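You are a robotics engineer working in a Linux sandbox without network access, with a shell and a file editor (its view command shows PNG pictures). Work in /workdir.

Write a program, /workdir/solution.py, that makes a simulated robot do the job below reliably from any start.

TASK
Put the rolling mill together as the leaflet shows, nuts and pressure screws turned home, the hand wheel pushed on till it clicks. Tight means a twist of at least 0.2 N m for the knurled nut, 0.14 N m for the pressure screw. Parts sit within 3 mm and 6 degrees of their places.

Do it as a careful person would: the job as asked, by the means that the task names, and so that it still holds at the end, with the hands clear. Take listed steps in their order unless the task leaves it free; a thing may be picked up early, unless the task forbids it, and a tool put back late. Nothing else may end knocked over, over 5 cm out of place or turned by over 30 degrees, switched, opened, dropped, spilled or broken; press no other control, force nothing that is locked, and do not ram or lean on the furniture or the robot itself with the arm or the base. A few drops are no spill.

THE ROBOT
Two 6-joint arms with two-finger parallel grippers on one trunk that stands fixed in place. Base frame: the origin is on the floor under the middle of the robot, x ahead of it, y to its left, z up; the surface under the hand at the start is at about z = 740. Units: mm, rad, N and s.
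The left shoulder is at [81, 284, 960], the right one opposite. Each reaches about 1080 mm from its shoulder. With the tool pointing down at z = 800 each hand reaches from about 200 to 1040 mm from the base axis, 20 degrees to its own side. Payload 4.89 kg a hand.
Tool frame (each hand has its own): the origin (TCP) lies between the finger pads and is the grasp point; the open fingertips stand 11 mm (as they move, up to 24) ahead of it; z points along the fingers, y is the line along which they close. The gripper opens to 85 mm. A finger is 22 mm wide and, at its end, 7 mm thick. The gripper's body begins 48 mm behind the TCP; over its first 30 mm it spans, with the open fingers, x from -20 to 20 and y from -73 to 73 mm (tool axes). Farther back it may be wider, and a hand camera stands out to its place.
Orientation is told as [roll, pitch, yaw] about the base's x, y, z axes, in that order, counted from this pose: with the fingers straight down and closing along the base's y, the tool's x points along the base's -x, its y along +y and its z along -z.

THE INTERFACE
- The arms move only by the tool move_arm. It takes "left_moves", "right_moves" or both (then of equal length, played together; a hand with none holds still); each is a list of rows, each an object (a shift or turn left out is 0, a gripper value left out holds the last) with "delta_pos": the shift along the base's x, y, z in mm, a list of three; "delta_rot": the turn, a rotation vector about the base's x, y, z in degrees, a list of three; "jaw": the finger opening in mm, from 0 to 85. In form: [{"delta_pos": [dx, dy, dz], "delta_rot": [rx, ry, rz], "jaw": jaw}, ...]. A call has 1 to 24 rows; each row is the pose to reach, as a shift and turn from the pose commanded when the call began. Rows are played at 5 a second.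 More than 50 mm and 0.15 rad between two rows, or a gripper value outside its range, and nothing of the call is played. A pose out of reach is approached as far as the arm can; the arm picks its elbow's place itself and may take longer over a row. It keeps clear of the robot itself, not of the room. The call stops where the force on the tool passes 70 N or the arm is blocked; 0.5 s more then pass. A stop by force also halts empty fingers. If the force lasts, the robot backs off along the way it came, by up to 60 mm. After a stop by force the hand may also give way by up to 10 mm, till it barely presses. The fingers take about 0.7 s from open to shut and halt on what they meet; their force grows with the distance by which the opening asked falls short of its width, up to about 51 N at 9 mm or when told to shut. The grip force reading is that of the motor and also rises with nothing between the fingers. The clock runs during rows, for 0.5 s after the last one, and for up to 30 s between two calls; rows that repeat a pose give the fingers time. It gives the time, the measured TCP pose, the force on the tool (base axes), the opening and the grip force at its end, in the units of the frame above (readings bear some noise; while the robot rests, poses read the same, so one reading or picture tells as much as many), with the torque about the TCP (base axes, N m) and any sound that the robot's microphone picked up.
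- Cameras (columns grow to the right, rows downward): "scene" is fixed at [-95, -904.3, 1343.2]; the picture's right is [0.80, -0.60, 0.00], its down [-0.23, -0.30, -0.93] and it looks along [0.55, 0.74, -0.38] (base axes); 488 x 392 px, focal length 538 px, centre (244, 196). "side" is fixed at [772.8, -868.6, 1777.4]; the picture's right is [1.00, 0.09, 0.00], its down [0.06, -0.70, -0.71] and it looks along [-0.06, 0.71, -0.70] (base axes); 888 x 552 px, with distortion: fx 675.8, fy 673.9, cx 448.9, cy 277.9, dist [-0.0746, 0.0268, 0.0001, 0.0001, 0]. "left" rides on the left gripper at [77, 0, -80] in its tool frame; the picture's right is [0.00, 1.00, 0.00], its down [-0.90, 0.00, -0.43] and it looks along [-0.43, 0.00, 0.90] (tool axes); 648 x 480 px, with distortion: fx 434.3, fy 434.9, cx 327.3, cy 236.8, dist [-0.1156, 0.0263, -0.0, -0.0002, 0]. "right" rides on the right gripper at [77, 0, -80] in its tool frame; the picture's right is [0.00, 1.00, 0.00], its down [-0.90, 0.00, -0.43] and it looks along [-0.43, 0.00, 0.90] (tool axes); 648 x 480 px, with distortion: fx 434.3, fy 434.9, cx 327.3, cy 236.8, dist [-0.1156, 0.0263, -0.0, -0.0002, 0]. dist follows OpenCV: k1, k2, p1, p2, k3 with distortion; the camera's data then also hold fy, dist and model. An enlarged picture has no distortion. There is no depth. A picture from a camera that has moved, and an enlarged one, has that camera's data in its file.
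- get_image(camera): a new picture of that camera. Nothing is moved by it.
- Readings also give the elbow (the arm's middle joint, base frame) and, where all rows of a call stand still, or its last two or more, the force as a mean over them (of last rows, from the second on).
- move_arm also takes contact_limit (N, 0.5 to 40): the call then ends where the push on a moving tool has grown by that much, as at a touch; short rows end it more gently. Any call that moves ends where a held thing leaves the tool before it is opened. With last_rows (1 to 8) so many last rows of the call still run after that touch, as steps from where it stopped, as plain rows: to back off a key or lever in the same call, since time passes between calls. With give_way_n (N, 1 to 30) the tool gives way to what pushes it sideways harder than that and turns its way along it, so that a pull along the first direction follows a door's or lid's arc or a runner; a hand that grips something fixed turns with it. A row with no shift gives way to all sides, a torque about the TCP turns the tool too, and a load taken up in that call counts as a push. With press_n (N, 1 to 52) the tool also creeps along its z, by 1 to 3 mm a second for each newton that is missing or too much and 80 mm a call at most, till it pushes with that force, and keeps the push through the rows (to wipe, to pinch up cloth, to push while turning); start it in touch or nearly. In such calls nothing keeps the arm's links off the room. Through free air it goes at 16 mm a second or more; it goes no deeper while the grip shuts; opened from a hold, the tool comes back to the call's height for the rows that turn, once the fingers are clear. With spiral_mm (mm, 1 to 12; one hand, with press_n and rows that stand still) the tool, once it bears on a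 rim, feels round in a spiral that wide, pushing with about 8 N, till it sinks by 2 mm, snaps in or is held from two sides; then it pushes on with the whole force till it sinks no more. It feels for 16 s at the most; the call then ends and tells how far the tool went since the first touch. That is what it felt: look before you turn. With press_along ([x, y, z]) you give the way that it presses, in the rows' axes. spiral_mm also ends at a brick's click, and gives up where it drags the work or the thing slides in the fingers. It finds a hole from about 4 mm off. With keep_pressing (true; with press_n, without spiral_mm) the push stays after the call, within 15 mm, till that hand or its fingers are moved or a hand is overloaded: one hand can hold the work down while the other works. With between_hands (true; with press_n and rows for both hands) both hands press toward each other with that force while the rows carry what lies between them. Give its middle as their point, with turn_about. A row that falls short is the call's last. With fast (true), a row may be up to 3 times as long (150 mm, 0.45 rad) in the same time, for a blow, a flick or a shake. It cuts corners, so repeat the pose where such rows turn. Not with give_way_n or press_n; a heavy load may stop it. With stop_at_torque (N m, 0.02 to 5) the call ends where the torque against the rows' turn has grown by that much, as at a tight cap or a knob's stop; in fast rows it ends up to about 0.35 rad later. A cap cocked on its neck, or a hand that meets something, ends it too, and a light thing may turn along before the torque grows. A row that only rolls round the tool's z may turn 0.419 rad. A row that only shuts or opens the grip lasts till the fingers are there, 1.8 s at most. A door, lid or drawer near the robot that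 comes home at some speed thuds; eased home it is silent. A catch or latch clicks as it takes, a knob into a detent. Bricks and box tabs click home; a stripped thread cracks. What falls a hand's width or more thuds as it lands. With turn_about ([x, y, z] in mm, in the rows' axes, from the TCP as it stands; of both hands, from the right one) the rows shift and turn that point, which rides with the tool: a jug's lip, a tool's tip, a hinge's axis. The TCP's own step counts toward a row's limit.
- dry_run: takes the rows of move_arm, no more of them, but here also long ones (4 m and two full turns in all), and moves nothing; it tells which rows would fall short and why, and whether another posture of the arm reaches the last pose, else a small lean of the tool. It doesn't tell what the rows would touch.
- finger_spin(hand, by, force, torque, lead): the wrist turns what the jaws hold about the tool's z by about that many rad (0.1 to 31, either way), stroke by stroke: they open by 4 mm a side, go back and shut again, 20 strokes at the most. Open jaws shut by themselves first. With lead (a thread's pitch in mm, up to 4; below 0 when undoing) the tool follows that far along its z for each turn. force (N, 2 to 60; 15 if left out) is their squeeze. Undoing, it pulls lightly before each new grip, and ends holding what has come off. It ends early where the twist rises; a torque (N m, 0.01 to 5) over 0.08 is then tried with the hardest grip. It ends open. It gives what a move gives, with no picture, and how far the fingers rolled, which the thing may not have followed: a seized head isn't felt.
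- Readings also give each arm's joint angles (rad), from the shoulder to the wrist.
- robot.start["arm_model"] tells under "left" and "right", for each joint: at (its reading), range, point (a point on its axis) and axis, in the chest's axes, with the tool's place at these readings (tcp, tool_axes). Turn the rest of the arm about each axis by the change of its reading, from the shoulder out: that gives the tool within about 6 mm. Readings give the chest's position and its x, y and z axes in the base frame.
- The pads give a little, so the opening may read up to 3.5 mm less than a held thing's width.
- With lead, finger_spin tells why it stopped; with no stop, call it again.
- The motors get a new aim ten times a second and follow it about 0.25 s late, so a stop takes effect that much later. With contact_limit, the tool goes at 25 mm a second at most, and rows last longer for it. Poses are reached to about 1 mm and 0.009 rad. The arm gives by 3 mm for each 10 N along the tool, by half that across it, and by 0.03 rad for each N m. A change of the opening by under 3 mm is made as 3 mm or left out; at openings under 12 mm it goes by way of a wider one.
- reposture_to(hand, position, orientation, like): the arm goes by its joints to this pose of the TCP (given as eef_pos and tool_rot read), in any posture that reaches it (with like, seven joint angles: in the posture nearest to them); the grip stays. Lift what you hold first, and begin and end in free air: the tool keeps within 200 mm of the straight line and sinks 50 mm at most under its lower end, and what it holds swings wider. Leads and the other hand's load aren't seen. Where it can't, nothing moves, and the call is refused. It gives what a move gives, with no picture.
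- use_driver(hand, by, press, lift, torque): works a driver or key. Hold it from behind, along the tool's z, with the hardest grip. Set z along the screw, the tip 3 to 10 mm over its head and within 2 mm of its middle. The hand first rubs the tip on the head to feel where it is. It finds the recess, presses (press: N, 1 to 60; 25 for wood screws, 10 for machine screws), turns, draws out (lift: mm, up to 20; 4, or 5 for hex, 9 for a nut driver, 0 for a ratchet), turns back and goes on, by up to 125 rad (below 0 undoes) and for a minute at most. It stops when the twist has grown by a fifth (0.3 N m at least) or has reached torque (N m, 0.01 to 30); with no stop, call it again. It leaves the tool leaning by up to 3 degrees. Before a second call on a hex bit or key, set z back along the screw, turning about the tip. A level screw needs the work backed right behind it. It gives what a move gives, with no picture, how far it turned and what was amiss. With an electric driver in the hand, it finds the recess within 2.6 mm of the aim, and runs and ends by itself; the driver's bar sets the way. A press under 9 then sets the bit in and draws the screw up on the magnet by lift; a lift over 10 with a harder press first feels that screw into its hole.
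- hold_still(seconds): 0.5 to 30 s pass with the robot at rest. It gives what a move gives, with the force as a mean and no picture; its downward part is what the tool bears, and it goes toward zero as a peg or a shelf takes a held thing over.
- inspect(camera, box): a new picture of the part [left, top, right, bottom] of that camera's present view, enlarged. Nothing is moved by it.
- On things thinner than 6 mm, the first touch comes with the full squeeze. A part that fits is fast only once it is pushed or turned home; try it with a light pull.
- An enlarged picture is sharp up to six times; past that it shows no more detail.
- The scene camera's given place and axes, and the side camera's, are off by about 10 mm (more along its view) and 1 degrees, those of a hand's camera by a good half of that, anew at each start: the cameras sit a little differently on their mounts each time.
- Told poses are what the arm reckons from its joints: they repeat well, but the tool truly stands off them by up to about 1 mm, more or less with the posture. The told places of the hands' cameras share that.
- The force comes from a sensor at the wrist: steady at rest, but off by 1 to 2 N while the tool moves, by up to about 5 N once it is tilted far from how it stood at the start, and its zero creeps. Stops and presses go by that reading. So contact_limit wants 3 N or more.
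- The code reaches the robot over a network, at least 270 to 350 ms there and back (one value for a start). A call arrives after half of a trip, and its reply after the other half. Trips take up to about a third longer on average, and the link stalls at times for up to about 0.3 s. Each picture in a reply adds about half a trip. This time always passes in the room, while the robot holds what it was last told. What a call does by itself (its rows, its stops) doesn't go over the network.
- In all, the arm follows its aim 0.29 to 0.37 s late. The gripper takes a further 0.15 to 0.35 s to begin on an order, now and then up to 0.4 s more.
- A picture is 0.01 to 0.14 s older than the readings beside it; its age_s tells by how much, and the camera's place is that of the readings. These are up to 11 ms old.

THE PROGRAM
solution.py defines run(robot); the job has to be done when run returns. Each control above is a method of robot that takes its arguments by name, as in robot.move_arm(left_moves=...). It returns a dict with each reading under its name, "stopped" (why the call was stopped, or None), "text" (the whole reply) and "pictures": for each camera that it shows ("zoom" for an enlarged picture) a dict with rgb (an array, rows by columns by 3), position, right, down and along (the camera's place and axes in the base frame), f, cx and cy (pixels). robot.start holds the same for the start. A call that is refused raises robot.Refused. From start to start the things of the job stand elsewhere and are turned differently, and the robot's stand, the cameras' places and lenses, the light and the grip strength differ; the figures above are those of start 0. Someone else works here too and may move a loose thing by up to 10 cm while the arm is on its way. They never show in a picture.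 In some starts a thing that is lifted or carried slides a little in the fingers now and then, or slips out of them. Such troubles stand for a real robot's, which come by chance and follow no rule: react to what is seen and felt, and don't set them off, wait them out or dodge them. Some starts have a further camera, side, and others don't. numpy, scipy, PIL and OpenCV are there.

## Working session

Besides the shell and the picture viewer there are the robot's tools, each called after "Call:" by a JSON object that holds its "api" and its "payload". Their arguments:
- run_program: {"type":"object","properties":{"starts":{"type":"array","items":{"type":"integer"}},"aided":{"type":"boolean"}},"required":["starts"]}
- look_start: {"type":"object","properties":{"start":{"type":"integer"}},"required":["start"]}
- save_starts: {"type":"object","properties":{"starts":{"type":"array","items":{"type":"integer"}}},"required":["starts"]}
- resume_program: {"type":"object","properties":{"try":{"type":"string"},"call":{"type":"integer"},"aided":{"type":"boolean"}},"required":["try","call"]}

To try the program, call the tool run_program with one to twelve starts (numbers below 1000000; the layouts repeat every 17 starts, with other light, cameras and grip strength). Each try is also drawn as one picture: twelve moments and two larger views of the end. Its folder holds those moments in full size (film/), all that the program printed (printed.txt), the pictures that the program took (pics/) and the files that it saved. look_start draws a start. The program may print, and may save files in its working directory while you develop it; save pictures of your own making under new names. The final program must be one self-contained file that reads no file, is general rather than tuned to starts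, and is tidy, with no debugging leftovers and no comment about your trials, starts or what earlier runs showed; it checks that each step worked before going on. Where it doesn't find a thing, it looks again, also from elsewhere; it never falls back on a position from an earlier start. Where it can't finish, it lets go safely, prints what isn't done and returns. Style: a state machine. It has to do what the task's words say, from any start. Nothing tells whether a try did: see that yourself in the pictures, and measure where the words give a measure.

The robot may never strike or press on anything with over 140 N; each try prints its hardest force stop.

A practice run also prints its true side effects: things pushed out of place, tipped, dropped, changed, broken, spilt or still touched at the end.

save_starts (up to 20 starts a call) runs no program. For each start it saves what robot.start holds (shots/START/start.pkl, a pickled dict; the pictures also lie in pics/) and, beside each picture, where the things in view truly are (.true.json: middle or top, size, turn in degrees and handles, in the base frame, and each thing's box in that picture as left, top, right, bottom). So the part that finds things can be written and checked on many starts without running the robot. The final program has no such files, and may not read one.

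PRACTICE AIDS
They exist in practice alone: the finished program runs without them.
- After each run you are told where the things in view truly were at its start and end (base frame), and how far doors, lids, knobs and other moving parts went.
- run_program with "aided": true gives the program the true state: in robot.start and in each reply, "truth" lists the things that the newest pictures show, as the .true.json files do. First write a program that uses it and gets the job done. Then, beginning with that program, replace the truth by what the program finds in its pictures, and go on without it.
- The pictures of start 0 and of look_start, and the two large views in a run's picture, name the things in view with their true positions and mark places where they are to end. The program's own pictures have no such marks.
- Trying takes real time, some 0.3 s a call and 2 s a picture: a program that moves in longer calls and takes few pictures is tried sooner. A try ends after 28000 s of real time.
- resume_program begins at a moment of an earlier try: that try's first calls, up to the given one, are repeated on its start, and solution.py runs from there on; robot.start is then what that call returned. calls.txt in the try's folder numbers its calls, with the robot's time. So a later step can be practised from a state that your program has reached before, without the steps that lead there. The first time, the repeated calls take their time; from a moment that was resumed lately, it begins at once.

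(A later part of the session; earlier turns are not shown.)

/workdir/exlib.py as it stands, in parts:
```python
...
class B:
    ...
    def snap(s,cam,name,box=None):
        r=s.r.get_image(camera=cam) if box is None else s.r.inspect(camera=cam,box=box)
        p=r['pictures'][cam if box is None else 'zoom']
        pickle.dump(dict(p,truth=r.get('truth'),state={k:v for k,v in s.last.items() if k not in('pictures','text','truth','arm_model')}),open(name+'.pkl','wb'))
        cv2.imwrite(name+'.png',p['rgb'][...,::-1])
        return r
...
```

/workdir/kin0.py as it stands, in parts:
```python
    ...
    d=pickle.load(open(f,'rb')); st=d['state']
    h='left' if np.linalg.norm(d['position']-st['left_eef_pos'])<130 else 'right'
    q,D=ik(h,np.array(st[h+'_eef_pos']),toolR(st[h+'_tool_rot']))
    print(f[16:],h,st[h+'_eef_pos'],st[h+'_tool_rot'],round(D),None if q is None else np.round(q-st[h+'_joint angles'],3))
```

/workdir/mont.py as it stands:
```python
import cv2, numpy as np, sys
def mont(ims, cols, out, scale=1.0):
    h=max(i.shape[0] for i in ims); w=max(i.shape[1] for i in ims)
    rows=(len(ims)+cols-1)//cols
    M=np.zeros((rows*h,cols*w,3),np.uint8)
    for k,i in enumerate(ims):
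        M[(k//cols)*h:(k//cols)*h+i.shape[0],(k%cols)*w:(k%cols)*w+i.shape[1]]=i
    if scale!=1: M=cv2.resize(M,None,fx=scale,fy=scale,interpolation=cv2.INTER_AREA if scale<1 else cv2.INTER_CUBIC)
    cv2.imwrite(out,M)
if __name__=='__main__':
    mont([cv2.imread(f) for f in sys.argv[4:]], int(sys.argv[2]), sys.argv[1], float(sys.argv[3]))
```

View /workdir/view/a.png

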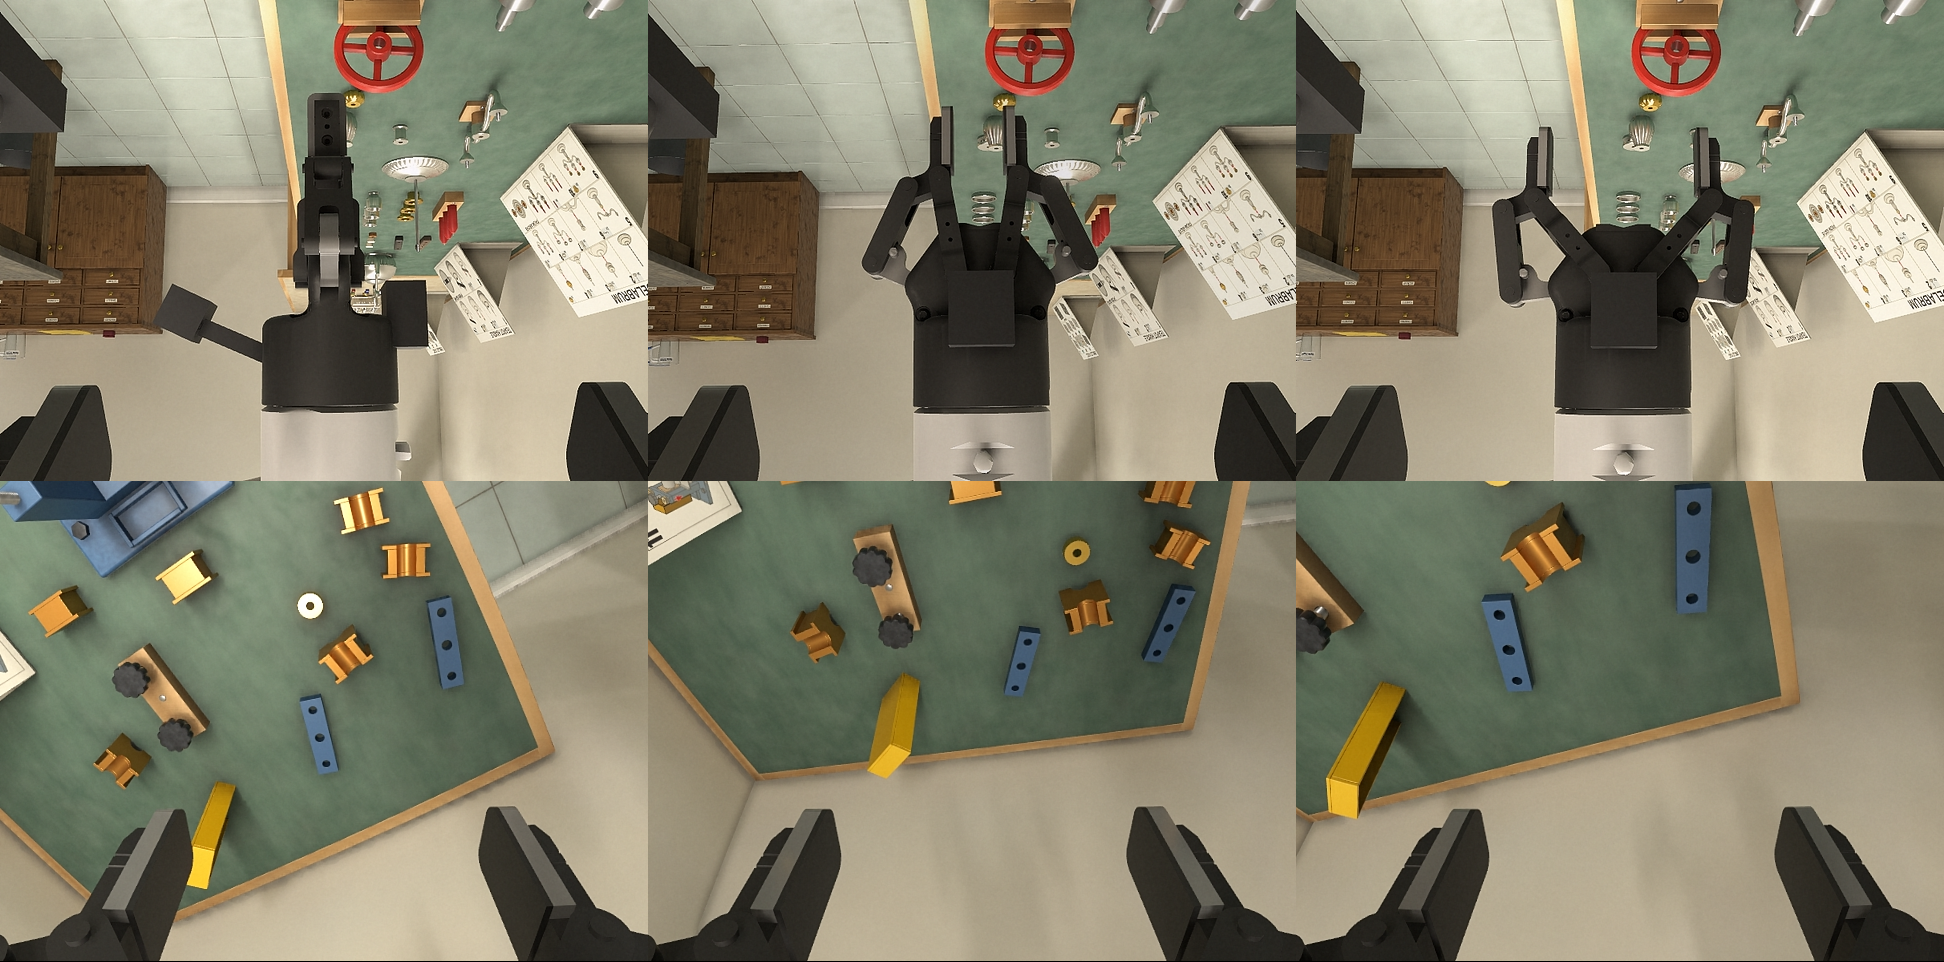

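View /workdir/view/b.png

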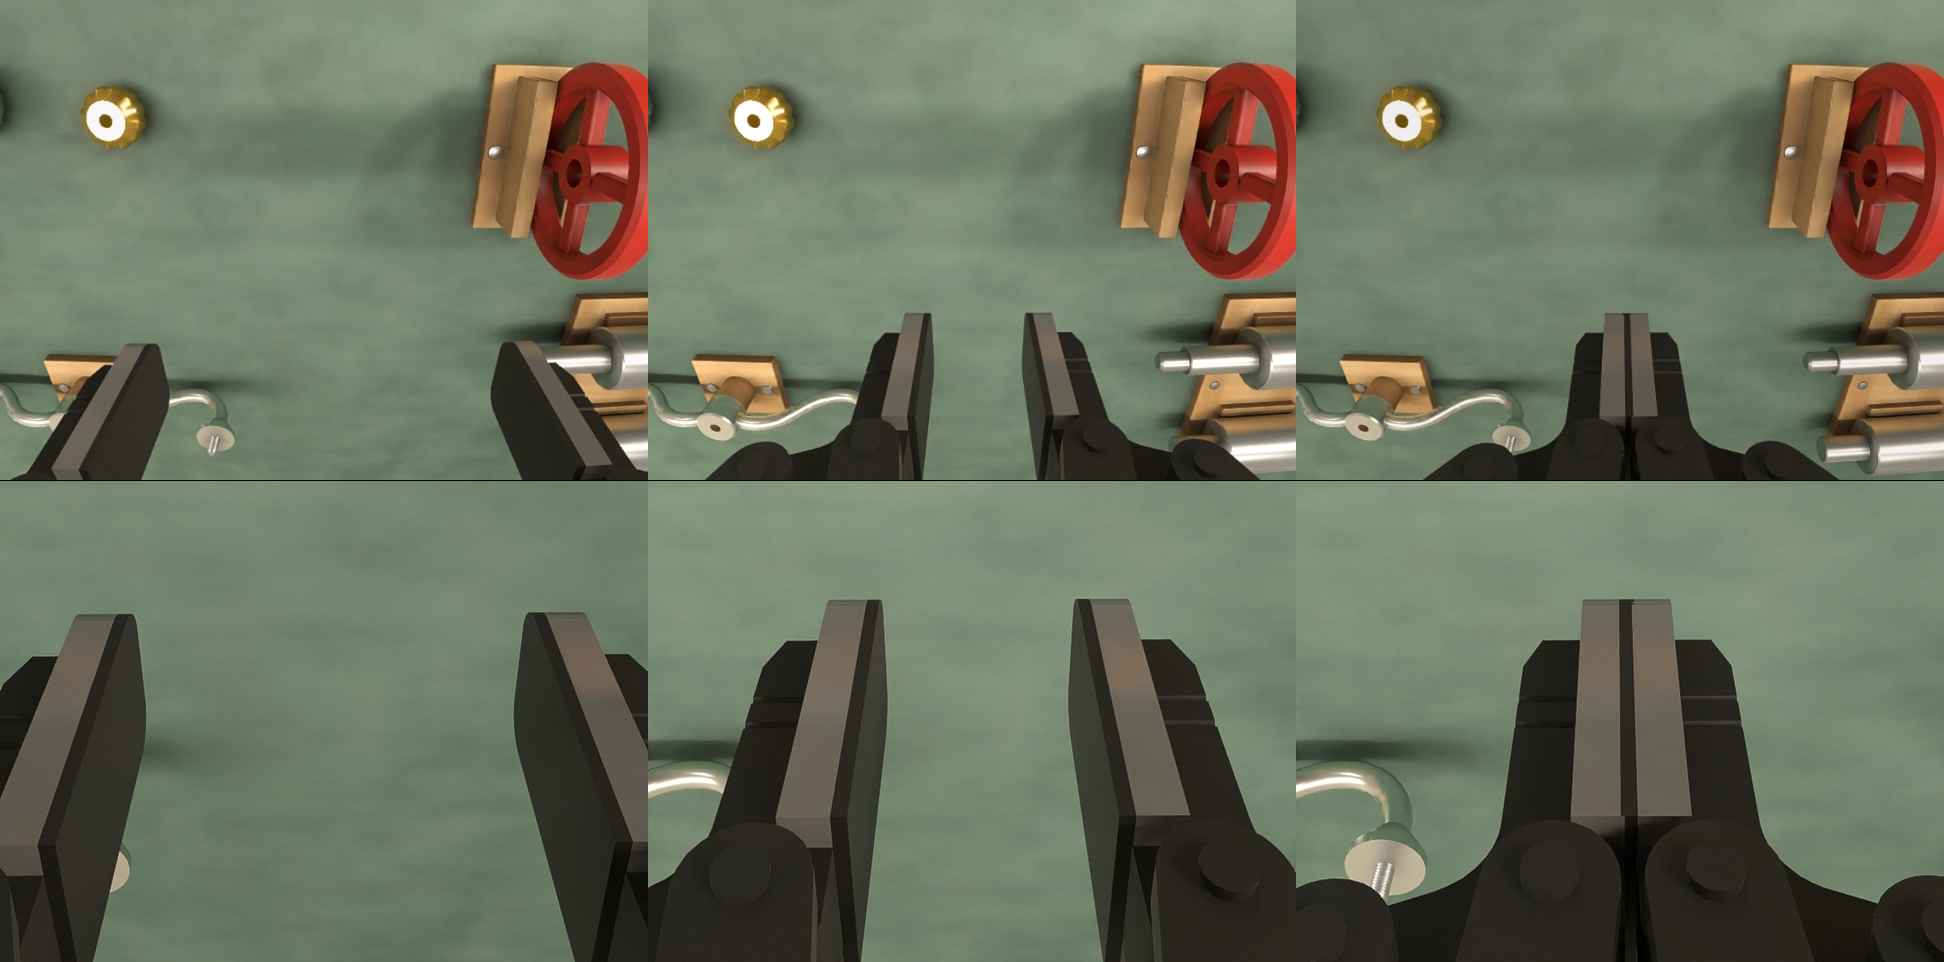

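View /workdir/view/c.png

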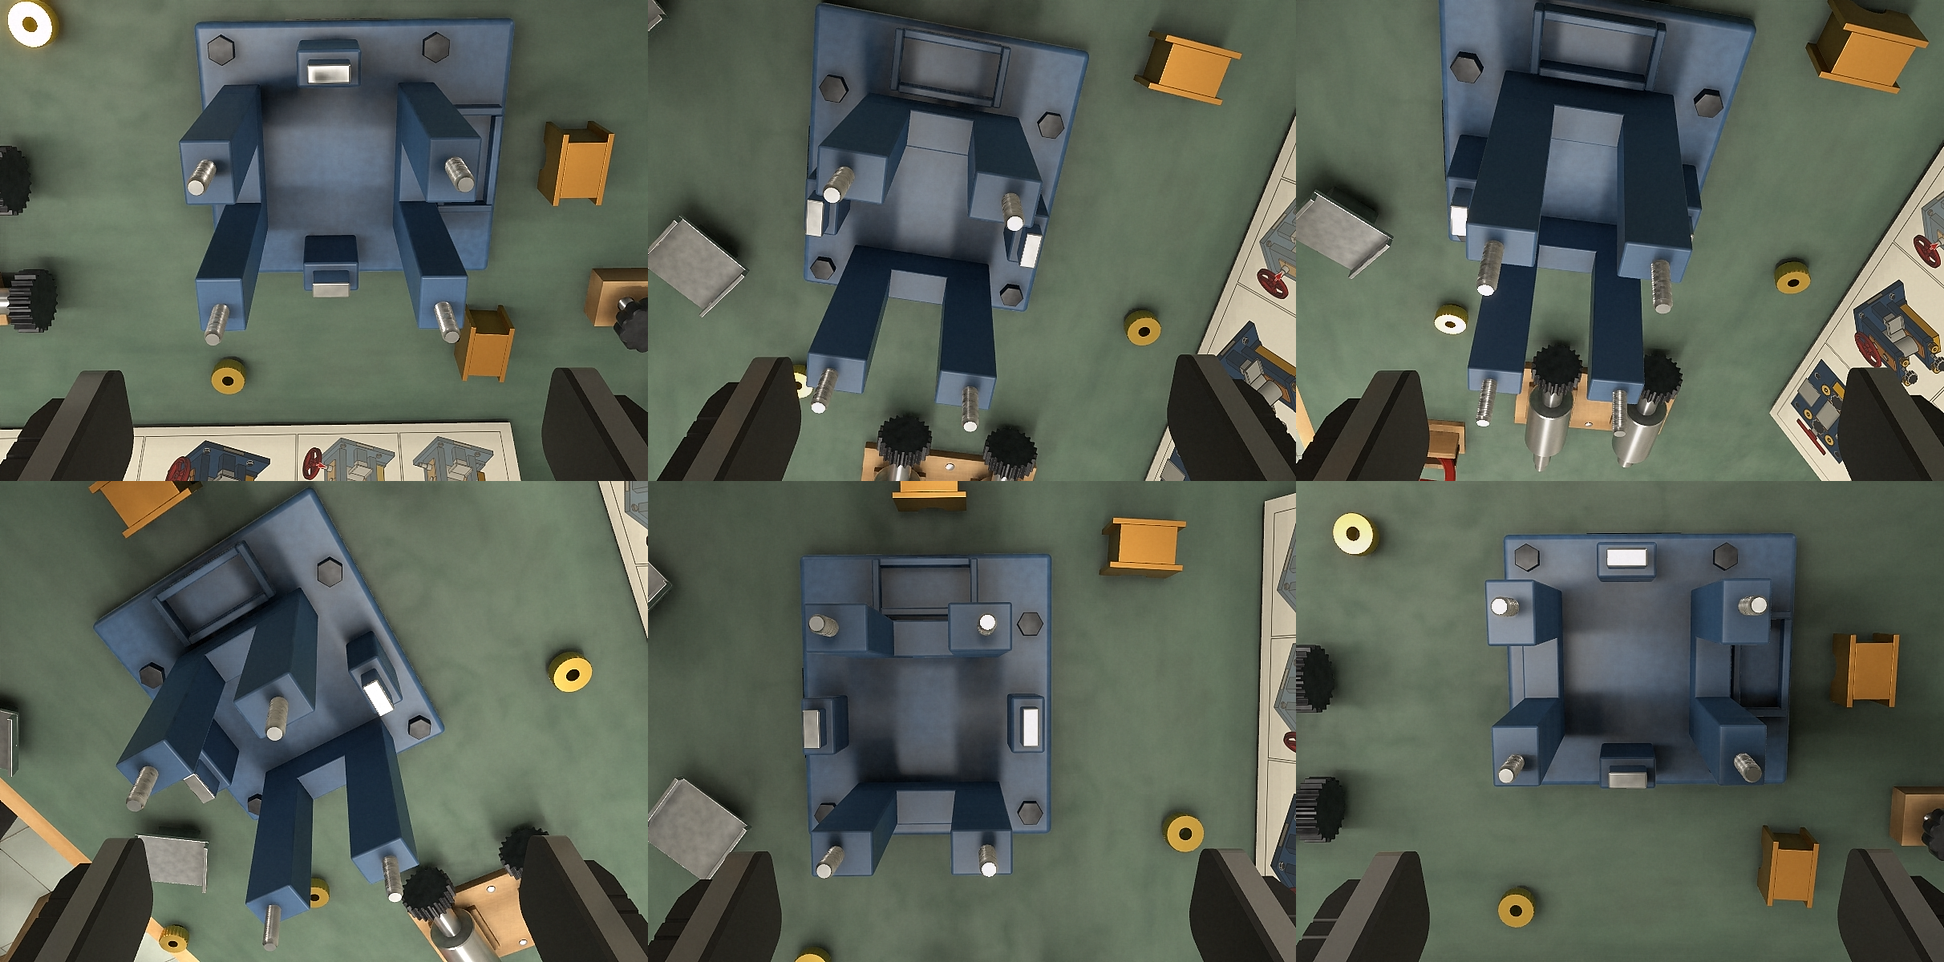

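```bash
cd /workdir; cat > tri.py <<'EOF'
import numpy as np,pickle
def L(run,n): return pickle.load(open(f'runs/{run}/{n}.pkl','rb'))
def ray(p,u,v):
    x=(u-p['cx'])/p['f']; y=(v-p['cy'])/p.get('fy',p['f'])
    if 'dist' in p:
        x0,y0=x,y
        for _ in range(10):
            r2=x*x+y*y; g=1+p['dist'][0]*r2+p['dist'][1]*r2*r2; x,y=x0/g,y0/g
    d=p['along']+x*p['right']+y*p['down']; return np.array(p['position']),d/np.linalg.norm(d)
def onz(p,u,v,z):
    o,d=ray(p,u,v); return np.round(o+d*(z-o[2])/d[2],1)
def tri(*a):
    A=np.zeros((3,3));b=np.zeros(3)
    for p,u,v in a:
        o,d=ray(p,u,v); M=np.eye(3)-np.outer(d,d); A+=M;b+=M@o
    return np.round(np.linalg.solve(A,b),1)
EOF
python3 - <<'EOF'
from tri import *
r='005_start0'
a,b,c,d,e,f=[L(r,'Fl%d'%i) for i in (7,6,4,0,3,5)]
print('studs',tri((a,463,123),(b,169,143),(c,189,289)),tri((a,457,293),(b,339,141),(c,367,306)),tri((a,203,125),(b,175,388),(c,187,422)),tri((a,210,295),(b,341,387),(c,324,431)))
print('post top -x +y', tri((a,474,98),(b,158,123),(c,171,229)), tri((a,427,163),(b,219,167),(c,241,263)))
print('base',tri((a,500,54),(b,153,76)),tri((a,486,301),(b,403,74),(c,458,19)),tri((a,197,304),(b,403,350)),onz(a,209,54,754))
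print('bolts',tri((a,429,76),(e,186,89),(c,170,68)),tri((b,382,143),(e,403,125),(c,412,104)),tri((b,382,332),(e,363,296)))
print('tenon',tri((a,311,68),(b,157,265),(d,308,66)),tri((a,350,85),(b,171,229),(d,350,84)),tri((b,375,228),(d,348,285),(a,350,292)))
print('pedestal',tri((a,303,66),(d,298,52)),tri((a,360,99),(d,359,86)))
print('sill',tri((e,262,111),(c,259,105)),tri((e,322,120),(c,326,114)))
print('pocket',tri((b,226,78),(e,249,29),(c,243,5)),tri((b,331,78),(e,359,47),(c,369,24)),tri((e,243,92),(c,236,68)))
p0,p1,p2=[L(r,'room%d'%i) for i in range(3)]
print('table',onz(p0,553,270,740),onz(p1,545,248,740),onz(p2,503,221,740),onz(p1,105,300,740),onz(p0,443,0,740), onz(p0,537,259,740))
print('wall corner',onz(p1,105,303,740),onz(p1,40,400,740))
g=L(r,'grip_a'); 
for n,u,v in [('tip',327,94),('cam',172,285),('cam',217,303),('cam',199,344),('cam',155,326),('box',383,281),('box',426,347),('base',262,318),('base',398,405),('kn',305,160),('kn',352,160),('kn',296,257),('kn',362,257)]:
    o,dd=ray(g,u,v); t=(-60-o[1])/dd[1]; print(n,np.round(o+t*dd-g['state']['right_eef_pos'],1))
EOF
```

```text
studs [668.3 100.5 901.1] [736.1 101.1 900.3] [6.690e+02 8.000e-01 9.017e+02] [7.369e+02 8.000e-01 9.004e+02]
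post top -x +y [658.1 109.9 879.9] [684.9  91.5 876.8]
base [628.6 148.  778.7] [781.1 154.8 748.6] [785.5 -33.8 739.7] [624.4 -21.7 754. ]
bolts [637.9 110.8 765.6] [767.2 108.5 758.5] [767.5 -12.1 760.1]
tenon [638.7  41.1 814.8] [647.2  61.2 816.6] [757.2  61.5 819.1]
pedestal [635.2  36.9 788.5] [653.1  69.  786.8]
sill [684.2 107.4 780.6] [718.3 108.4 781.3]
pocket [670.2 147.9 759.7] [733.8 148.4 757. ] [669.5 110.6 753.1]
table [454.5 588.2 740. ] [451.5 592.2 740. ] [452.2 591.4 740. ] [1140.3  598.6  740. ] [453.5 259.1 740. ] [467.3 563.3 740. ]
wall corner [1145.   606.4  740. ] [1544.5  955.2  740. ]
tip [  0.9  -0.9 -28.5]
cam [-85.4  -0.9  85.1]
cam [-60.1  -0.9  95.1]
cam [-69.2  -0.9 117.5]
cam [-93.7  -0.9 107.7]
box [31.9 -0.9 82.9]
box [ 54.7  -0.9 119.2]
base [-35.   -0.9 103.4]
base [ 38.7  -0.9 150. ]
kn [-11.9  -0.9  12.3]
kn [15.3 -0.9 12.3]
kn [-16.6  -0.9  69.3]
kn [20.4 -0.9 69.3]
```

```bash
mkdir -p /workdir/src; cd /workdir; cat > src/a_geometry.py <<'EOF'
import itertools

import cv2
import numpy as np
from scipy.spatial.transform import Rotation

# ---------------------------------------------------------------- geometry


def pose(x=0.0, y=0.0, z=0.0, roll=0.0, pitch=0.0, yaw=0.0):
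    """4x4 transform from a position in mm and angles in degrees."""
    result = np.eye(4)
    result[:3, :3] = Rotation.from_euler("xyz", [roll, pitch, yaw], degrees=True).as_matrix()
    result[:3, 3] = x, y, z
    return result


def twist(step):
    """4x4 transform from a shift in mm and a rotation vector in degrees."""
    result = np.eye(4)
    result[:3, :3] = cv2.Rodrigues(np.radians(np.array(step[3:], float)))[0]
    result[:3, 3] = step[:3]
    return result


def inverse(transform):
    result = np.eye(4)
    result[:3, :3] = transform[:3, :3].T
    result[:3, 3] = -transform[:3, :3].T @ transform[:3, 3]
    return result


def apply(transform, points):
    return np.asarray(points, float) @ transform[:3, :3].T + transform[:3, 3]


def shifted(transform, shift):
    result = transform.copy()
    result[:3, 3] += shift
    return result


def raised(transform, height):
    return shifted(transform, (0, 0, height))


def difference(start, end):
    """Shift and rotation vector (degrees), in base axes, that lead from one pose to another."""
    turn = Rotation.from_matrix(end[:3, :3] @ start[:3, :3].T).as_rotvec(degrees=True)
    return np.concatenate([end[:3, 3] - start[:3, 3], turn])


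def moved(transform, step):
    """The pose after a shift and a turn about its own origin, both in base axes."""
    result = shifted(transform, step[:3])
    result[:3, :3] = twist(step)[:3, :3] @ transform[:3, :3]
    return result


def unit(vectors):
    return vectors / np.maximum(np.linalg.norm(vectors, axis=-1, keepdims=True), 1e-9)


def heading(transform):
    return float(np.degrees(np.arctan2(transform[1, 0], transform[0, 0])))


def angle_between(first, second):
    return float(np.degrees(np.arccos(np.clip(np.dot(first, second), -1, 1))))


class Prism:
    """A convex, counter-clockwise outline drawn out along a coordinate axis."""

    def __init__(self, outline, low, high, axis=2):
        outline = np.asarray(outline, float)
        count = len(outline)
        bottom, top = (np.roll(np.c_[outline, np.full(count, level)], axis + 1, 1) for level in (low, high))
        up = np.tile(np.eye(3)[axis], (count, 1))
        sides = unit(np.cross(np.roll(bottom, -1, 0) - bottom, up))
        self.normals = np.vstack([sides, up[0], -up[0]])
        self.offsets = np.r_[(sides * bottom).sum(1), high, -low]
        self.corners = np.vstack([bottom, top])
        self.edges = np.stack([np.vstack([bottom, top, bottom]),
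                               np.vstack([np.roll(bottom, -1, 0), np.roll(top, -1, 0), top]),
                               np.vstack([sides, sides, sides]),
                               np.vstack([-up, up, np.roll(sides, 1, 0)])], 1)


def box(x0, x1, y0, y1, z0, z1):
    x0, x1 = sorted((x0, x1))
    y0, y1 = sorted((y0, y1))
    return Prism([(x0, y0), (x1, y0), (x1, y1), (x0, y1)], z0, z1)


def circle(radius, centre=(0, 0), count=32):
    angles = np.arange(count) * 2 * np.pi / count
    return np.c_[np.cos(angles), np.sin(angles)] * radius + centre


def cylinder(radius, low, high, centre=(0, 0), axis=2, count=32):
    return Prism(circle(radius, centre, count), low, high, axis)


def mark(outline, level, facing=1, axis=2):
    """Edges of a closed line that lies on a flat face, such as the mouth of a hole."""
    starts = np.roll(np.c_[outline, np.full(len(outline), level)], axis + 1, 1)
    normals = np.tile(facing * np.eye(3)[axis], (len(outline), 1))
    return np.stack([starts, np.roll(starts, -1, 0), normals, normals], 1)


class Shape:
    """A rigid thing: a union of prisms, with points sampled along its edges.

    `plain` prisms hide what lies behind them but have no edges worth matching.
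    """

    def __init__(self, prisms, marks=(), plain=(), spacing=2.0):
        solids = list(prisms) + list(plain)
        self.normals = np.vstack([solid.normals for solid in solids])
        self.offsets = np.concatenate([solid.offsets for solid in solids])
        self.first = np.cumsum([0] + [len(solid.offsets) for solid in solids[:-1]])
        self.hulls = [solid.corners for solid in solids]
        self.corners = np.vstack(self.hulls)
        self.centre = (self.corners.min(0) + self.corners.max(0)) / 2
        self.radius = np.linalg.norm(self.corners - self.centre, axis=1).max()
        self.edges = edges = np.vstack([solid.edges for solid in prisms] + list(marks))
        lengths = np.linalg.norm(edges[:, 1] - edges[:, 0], axis=1)
        counts = np.maximum(1, (lengths / spacing).astype(int))
        index = np.repeat(np.arange(len(edges)), counts)
        share = np.concatenate([(np.arange(count) + 0.5) / count for count in counts])
        start, end, one, other = edges[index].transpose(1, 0, 2)
        points = start + share[:, None] * (end - start)
        keep = np.ones(len(points), bool)
        for probe in (one + other, one - 0.5 * other, other - 0.5 * one):
            keep &= self.distance(points + 0.1 * probe) > 0
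        self.index, self.share = index[keep], share[keep]
        self.points, self.tangents = points[keep], unit(end - start)[keep]
        self.one, self.other = one[keep], other[keep]
        bend = (self.one * self.other).sum(1)
        self.smooth = (bend > 0.85) & (bend < 0.99999)

    def distance(self, points):
        """Signed distance to the surface; a lower bound outside."""
        return np.maximum.reduceat(points @ self.normals.T - self.offsets, self.first, 1).min(1)

    def hides(self, points, eye):
        """Which of the points cannot be seen from the eye."""
        outside = points @ self.normals.T - self.offsets
        slope = (eye @ self.normals.T - self.offsets) - outside
        slope[np.abs(slope) < 1e-9] = 1e-9
        crossing = -outside / slope
        enter = np.maximum.reduceat(np.where(slope < 0, crossing, 0.0), self.first, 1)
        leave = np.minimum.reduceat(np.where(slope > 0, crossing, 1.0), self.first, 1)
        return (np.maximum(enter, 0) < np.minimum(leave, 1)).any(1)

    def visible(self, eye):
        """Indices of the edge points that show from the eye."""
        sight = unit(eye - self.points)
        one, other = (self.one * sight).sum(1), (self.other * sight).sum(1)
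        facing = np.where(self.smooth, one * other < 0, np.maximum(one, other) > 0.1)
        index = np.flatnonzero(facing)
        lifted = self.points[index] + 0.15 * (self.one[index] + self.other[index])
        return index[~self.hides(lifted, eye)]
EOF
cat > src/c_vision.py <<'EOF'
# ---------------------------------------------------------------- vision


class Picture:
    """A picture with its lens, the pose of the tool that took it and the camera's mount on that tool."""

    def __init__(self, data, tool, mount, blockers=()):
        self.rgb = np.ascontiguousarray(data["rgb"], np.uint8)
        self.focal = np.array([data["f"], data.get("fy", data["f"])], float)
        self.centre = np.array([data["cx"], data["cy"]], float) - 0.5
        self.lens = np.array(data.get("dist", (0, 0)), float)[:2]
        self.tool, self.mount = tool, mount
        self.blockers = list(blockers)
        self._slopes = None

    @property
    def camera(self):
        return self.tool @ self.mount

    @property
    def slopes(self):
        """Gradients of the three colours, along the columns and along the rows."""
        if self._slopes is None:
            tones = cv2.GaussianBlur(np.sqrt(self.rgb.astype(np.float32) + 12) * 20, (0, 0), 0.9)
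            self._slopes = [cv2.Sobel(tones, -1, dx, 1 - dx, scale=0.125) for dx in (1, 0)]
        return self._slopes

    def pixels(self, points):
        """Pixel places of points given in the camera's frame."""
        flat = points[:, :2] / np.maximum(points[:, 2:], 1.0)
        square = np.minimum((flat ** 2).sum(1, keepdims=True), 2.0)
        return flat * (1 + self.lens[0] * square + self.lens[1] * square ** 2) * self.focal + self.centre

    def project(self, points):
        return self.pixels(apply(inverse(self.camera), np.atleast_2d(points)))

    def rays(self, pixels):
        """Directions, in base axes, in which the pixels look."""
        bent = flat = (np.atleast_2d(pixels) - self.centre) / self.focal
        for _ in range(8):
            square = (flat ** 2).sum(1, keepdims=True)
            flat = bent / (1 + self.lens[0] * square + self.lens[1] * square ** 2)
        return unit(np.c_[flat, np.ones(len(flat))] @ self.camera[:3, :3].T)

    def on_level(self, pixels, level):
        """The points at a given height that the pixels show."""
        eye, rays = self.camera[:3, 3], self.rays(pixels)
        return eye + rays * (level - eye[2]) / np.minimum(rays[:, 2:], -0.05)

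    def contains(self, pixels, margin=3):
        return ((pixels > margin) & (pixels < np.array(self.rgb.shape[1::-1]) - 1 - margin)).all(1)

    def outline(self, shape, seen, blockers=()):
        """Visible edge points of a shape posed in the camera's frame: indices, pixels and normals."""
        back = inverse(seen)
        index = shape.visible(back[:3, 3])
        points = apply(seen, shape.points[index])
        pixels = self.pixels(points)
        keep = self.contains(pixels) & (points[:, 2] > 20)
        for other, place in [*self.blockers, *blockers]:
            into = inverse(place) @ self.camera
            keep[keep] = ~other.hides(apply(into, points[keep]), into[:3, 3])
        index, points, pixels = index[keep], points[keep], pixels[keep]
        along = self.pixels(points + 0.5 * shape.tangents[index] @ seen[:3, :3].T) - pixels
        keep = np.linalg.norm(along, axis=1) > 0.1 * self.focal[0] / points[:, 2]
        return index[keep], pixels[keep], unit(along[keep])[:, ::-1] * (1, -1)

    def edge_offsets(self, pixels, normals, reach):
        """For each pixel, how far along its normal the likeliest edge lies, and how clear it is (0 to 1)."""
        steps = np.arange(-np.ceil(reach) - 1, np.ceil(reach) + 2)
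        grid = (pixels[:, None] + steps[None, :, None] * normals[:, None]).astype(np.float32)
        gx, gy = (cv2.remap(slope, grid[..., 0], grid[..., 1], cv2.INTER_LINEAR) for slope in self.slopes)
        nx, ny = normals[:, 0, None, None], normals[:, 1, None, None]
        across = np.sqrt(((gx * nx + gy * ny) ** 2).mean(2))
        along = np.sqrt(((gy * nx - gx * ny) ** 2).mean(2))
        before, here, after = across[:, :-2], across[:, 1:-1], across[:, 2:]
        peak = (here >= before) & (here > after) & (here > 1.8 * along[:, 1:-1])
        offsets = steps[1:-1] + 0.5 * (after - before) / np.maximum(2 * here - before - after, 1e-6) * peak
        clarity = peak * here ** 2 / (here ** 2 + EDGE_CONTRAST ** 2)
        best = np.argmax(clarity * here ** 0.25 * np.exp(-1.5 * (offsets / reach) ** 2), 1)
        rows = np.arange(len(best))
        return offsets[rows, best], clarity[rows, best]


EDGE_CONTRAST = 2.5


def fit_edges(sights, places, spread, reaches):
    """Adjust parameters till the edges of shapes lie on the edges in pictures.

    sights: (picture, shape, blockers) triples; places(x): each shape's pose in its camera's frame;
    spread: prior deviation of each parameter; reaches: search range in mm for each round.
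    Returns the parameters, the share of each sight's edges that was found, and the covariance.
    """
    spread = np.asarray(spread, float)
    x = np.zeros(len(spread))
    normal, support = np.eye(len(x)), []
    for reach in reaches:
        seen = places(x)
        nudged = [places(x + 0.01 * row) for row in np.eye(len(x))]
        rows, gaps, weights, widths, support = [], [], [], [], []
        for k, (picture, shape, blockers) in enumerate(sights):
            index, pixels, normals = picture.outline(shape, seen[k], blockers)
            if len(index) < 8:
                support.append(0.0)
                continue
            points = shape.points[index]
            scale = picture.focal[0] / np.median(apply(seen[k], points)[:, 2])
            width = max(reach * scale, 1.5)
            offsets, clarity = picture.edge_offsets(pixels, normals, width)
            slopes = [((picture.pixels(apply(place[k], points)) - pixels) * normals).sum(1) for place in nudged]
            rows.append(np.array(slopes).T * 100 * spread)
            gaps.append(offsets)
            weights.append(clarity / (1.0 + 0.5 * width) ** 2)
            widths.append(np.full(len(index), width))
            support.append(float(np.mean(clarity * (np.abs(offsets) < max(0.5 * scale, 1.2)))))
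        if not rows:
            break
        rows, gaps, weights, widths = np.vstack(rows), *map(np.concatenate, (gaps, weights, widths))
        step = np.zeros(len(x))
        for tolerance in (1.0, 0.6, 0.4, 0.3):
            robust = weights / (1 + ((gaps - rows @ step) / (tolerance * widths)) ** 2) ** 2
            normal = rows.T @ (rows * robust[:, None]) + np.eye(len(x))
            step = np.linalg.solve(normal, rows.T @ (robust * gaps) - x / spread)
        x = x + step * spread
    return x, support, np.linalg.inv(normal) * np.outer(spread, spread)
EOF
cat > dev.py <<'EOF'
import pickle,glob,os,sys
def load(*names):
    g={}
    for f in sorted(glob.glob('/workdir/src/*.py')):
        if not names or os.path.basename(f)[0] in names: exec(compile(open(f).read(),f,'exec'),g)
    return g
globals().update(load(*os.environ.get('MODS','')))
from mont import mont
def campose(p):
    T=np.eye(4); R=np.c_[p['right'],p['down'],p['along']]; u,_,v=np.linalg.svd(R); T[:3,:3]=u@v; T[:3,3]=p['position']; return T
def toolpose(st,h):
    return pose(*st[h+'_eef_pos'],*np.degrees(st[h+'_tool_rot']))@np.diag([-1.,1,-1,1])
def told_mount(start,h):
    s=pickle.load(open(f'/workdir/shots/{start}/start.pkl','rb')); return inverse(toolpose(s,h))@campose(s['pictures'][h])
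def P(run,name,mounts=None,start=0):
    d=pickle.load(open(glob.glob(f'/workdir/runs/{run}*/{name}.pkl')[0],'rb')); st=d['state']
    h='left' if np.linalg.norm(d['position']-st['left_eef_pos'])<130 else 'right'
    m=told_mount(start,h)
    p=Picture(d,campose(d)@inverse(m),m if mounts is None else mounts[h]); p.hand=h; p.width=st[h+'_grip_width']; p.name=name
    return p
def draw(pic,items,scale=1,im=None):
    if im is None: im=cv2.resize(pic.rgb[...,::-1],None,fx=scale,fy=scale,interpolation=cv2.INTER_CUBIC)
    for it in items:
        sh,seen=it[:2]
        i,px,n=pic.outline(sh,seen,it[2] if len(it)>2 else ())
        for q in px: cv2.circle(im,tuple(np.round(((q+.5)*scale-.5)*16).astype(int)),12,(255,0,255),-1,cv2.LINE_AA,4)
    return im
def fitdims(build,dims,free,pics,places,spread,reaches,blockers=lambda k:()):
    """joint fit of poses and dimensions"""
    dims=dict(dims); spread=np.r_[spread,[2.0]*len(free)]; n=len(spread)-len(free); x=np.zeros(n)
    for reach in reaches:
        sh=build(**dims); seen=places(x); nud=[places(x+.01*r) for r in np.eye(n)]
        dP=[]
        for f in free:
            e=build(**{**dims,f:dims[f]+.01}).edges[sh.index]; dP.append(e[:,0]+sh.share[:,None]*(e[:,1]-e[:,0]))
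        A=[];g=[];w=[];W=[];sup=[]
        for k,p in enumerate(pics):
            i,px,nm=p.outline(sh,seen[k],blockers(k)); pts=sh.points[i]
            if len(i)<5: sup.append(0); continue
            sc=p.focal[0]/np.median(apply(seen[k],pts)[:,2]); wd=max(reach*sc,1.5)
            o,c=p.edge_offsets(px,nm,wd)
            J=[((p.pixels(apply(q[k],pts))-px)*nm).sum(1) for q in nud]+[((p.pixels(apply(seen[k],q[i]))-px)*nm).sum(1) for q in dP]
            A.append(np.array(J).T*100*spread); g.append(o); w.append(c/(1+.5*wd)**2); W.append(np.full(len(i),wd)); sup.append(np.mean(c*(np.abs(o)<max(.5*sc,1.2))))
        A=np.vstack(A); g,w,W=map(np.concatenate,(g,w,W)); st=np.zeros(len(spread))
        for t in (1,.6,.4,.3):
            r=w/(1+((g-A@st)/(t*W))**2)**2; N=A.T@(A*r[:,None])+np.eye(len(st)); st=np.linalg.solve(N,A.T@(r*g)-np.r_[x,np.zeros(len(free))]/spread)
        st*=spread; x=x+st[:n]
        for f,d in zip(free,st[n:]): dims[f]+=d
    sd=np.sqrt(np.diag(np.linalg.inv(N)))*spread
    print('support',np.round(sup,2)); print(', '.join(f'{f}={dims[f]:.2f}({s:.2f})' for f,s in zip(free,sd[n:])))
    return x,dims
np.set_printoptions(precision=2,suppress=True,linewidth=200)
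EOF
cat > m_frame.py <<'EOF'
from dev import *
def frame(bx=78,by0=-82,by1=104,bz=14,px0=18,px1=46,py0=39,py1=61,pz=138,sill=41,sx=34,sy=50,sr=4,sz=160,ex0=46,ex1=66,ey=16,ez=48,tx0=52,tx1=61,ty=10,tz=76,gx=32,gy0=62,gy1=98,gz=20,gix=28.5,giy0=67,giy1=93,hx=64,hy=60,hr=7.5,hz=19):
    s=[box(-bx,bx,by0,by1,0,bz)]
    for a in (1,-1):
        s+=[box(-px0,px0,a*py0,a*py1,bz,sill),box(a*ex0,a*ex1,-ey,ey,bz,ez),box(a*tx0,a*tx1,-ty,ty,ez,tz),box(a*gix,a*gx,gy0,gy1,bz,gz)]
        for b in (1,-1):
            s+=[box(a*px0,a*px1,b*py0,b*py1,bz,pz),cylinder(sr,pz,sz,(a*sx,b*sy),count=24)]
    s+=[box(-gix,gix,gy0,giy0,bz,gz),box(-gix,gix,giy1,gy1,bz,gz)]
    return Shape(s)
import inspect
D=lambda f:{k:float(v.default) for k,v in inspect.signature(f).parameters.items()}
if __name__=='__main__':
    pics=[P('005',f'Fl{i}') for i in range(8)]+[P('005',f'Fr{i}') for i in range(6)]+[P('004',n) for n in ('f_front','f_right','f_right2','f_left')]
    F0=pose(702,50,740)
    def places(x):
        F=moved(F0,np.r_[x[:3],0,0,x[3]])
        return [inverse(shifted(p.tool,x[16+3*k:19+3*k])@p.mount@twist(x[4:10] if p.hand=='left' else x[10:16]))@F for k,p in enumerate(pics)]
    spread=[3,3,1,.3]+[3,3,5,.5,.5,.5]*2+[.4]*3*len(pics)
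    d=D(frame)
    x,d=fitdims(frame,d,list(d),pics,places,spread,[6,5,4,3,3,2,2,1.5,1.5,1,1,.7,.7,.5,.5])
    print(x[:4],x[4:10],x[10:16]); print(x[16:].reshape(-1,3).T)
    sh=frame(**d); seen=places(x)
    mont([draw(pics[k],[(sh,seen[k])],1.5) for k in (0,3,6,12)],2,'view/a.png')
    pickle.dump({'left':pics[0].mount@twist(x[4:10]),'right':pics[8].mount@twist(x[10:16])},open('mounts0.pkl','wb'))
EOF
time python3 m_frame.py
```

```text
support [0.78 0.8  0.75 0.79 0.83 0.71 0.76 0.72 0.76 0.79 0.73 0.69 0.68 0.74 0.8  0.69 0.69 0.79]
bx=78.70(0.29), by0=-75.76(0.29), by1=107.33(0.39), bz=12.35(0.23), px0=18.20(0.07), px1=46.52(0.17), py0=41.21(0.15), py1=62.41(0.23), pz=136.34(0.52), sill=41.65(0.27), sx=34.92(0.13), sy=51.84(0.19), sr=2.97(0.03), sz=160.94(0.60), ex0=52.39(0.21), ex1=71.19(0.27), ey=16.58(0.08), ez=55.38(0.31), tx0=57.36(0.22), tx1=66.30(0.25), ty=10.67(0.08), tz=71.46(0.34), gx=33.26(0.15), gy0=62.72(0.25), gy1=98.53(0.36), gz=14.83(0.25), gix=29.99(0.17), giy0=66.91(0.27), giy1=98.54(0.36), hx=64.00(2.00), hy=60.00(2.00), hr=7.50(2.00), hz=19.00(2.00)
[-2.47  1.09 -0.69  0.06] [-2.15 -2.84 -7.55  0.09  0.04  0.28] [-1.16 -3.43  7.39 -0.02  0.27  0.1 ]
[[ 0.21  0.15  0.16  0.13  0.09  0.06 -0.07  0.13 -0.16 -0.35 -0.15 -0.13 -0.1   0.24 -0.08 -0.31 -0.04  0.25]
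 [-0.25  0.   -0.09  0.47  0.08  0.38  0.16 -0.17 -0.31 -0.02  0.18 -0.16  0.28 -0.43 -0.26  0.24 -0.04 -0.06]
 [ 0.15  0.12 -0.1   0.01  0.11  0.14 -0.13 -0.18  0.14  0.09 -0.13  0.09 -0.12  0.16 -0.02 -0.19 -0.01 -0.02]]
real	0m12.827s
user	0m24.741s
sys	0m0.391s
```

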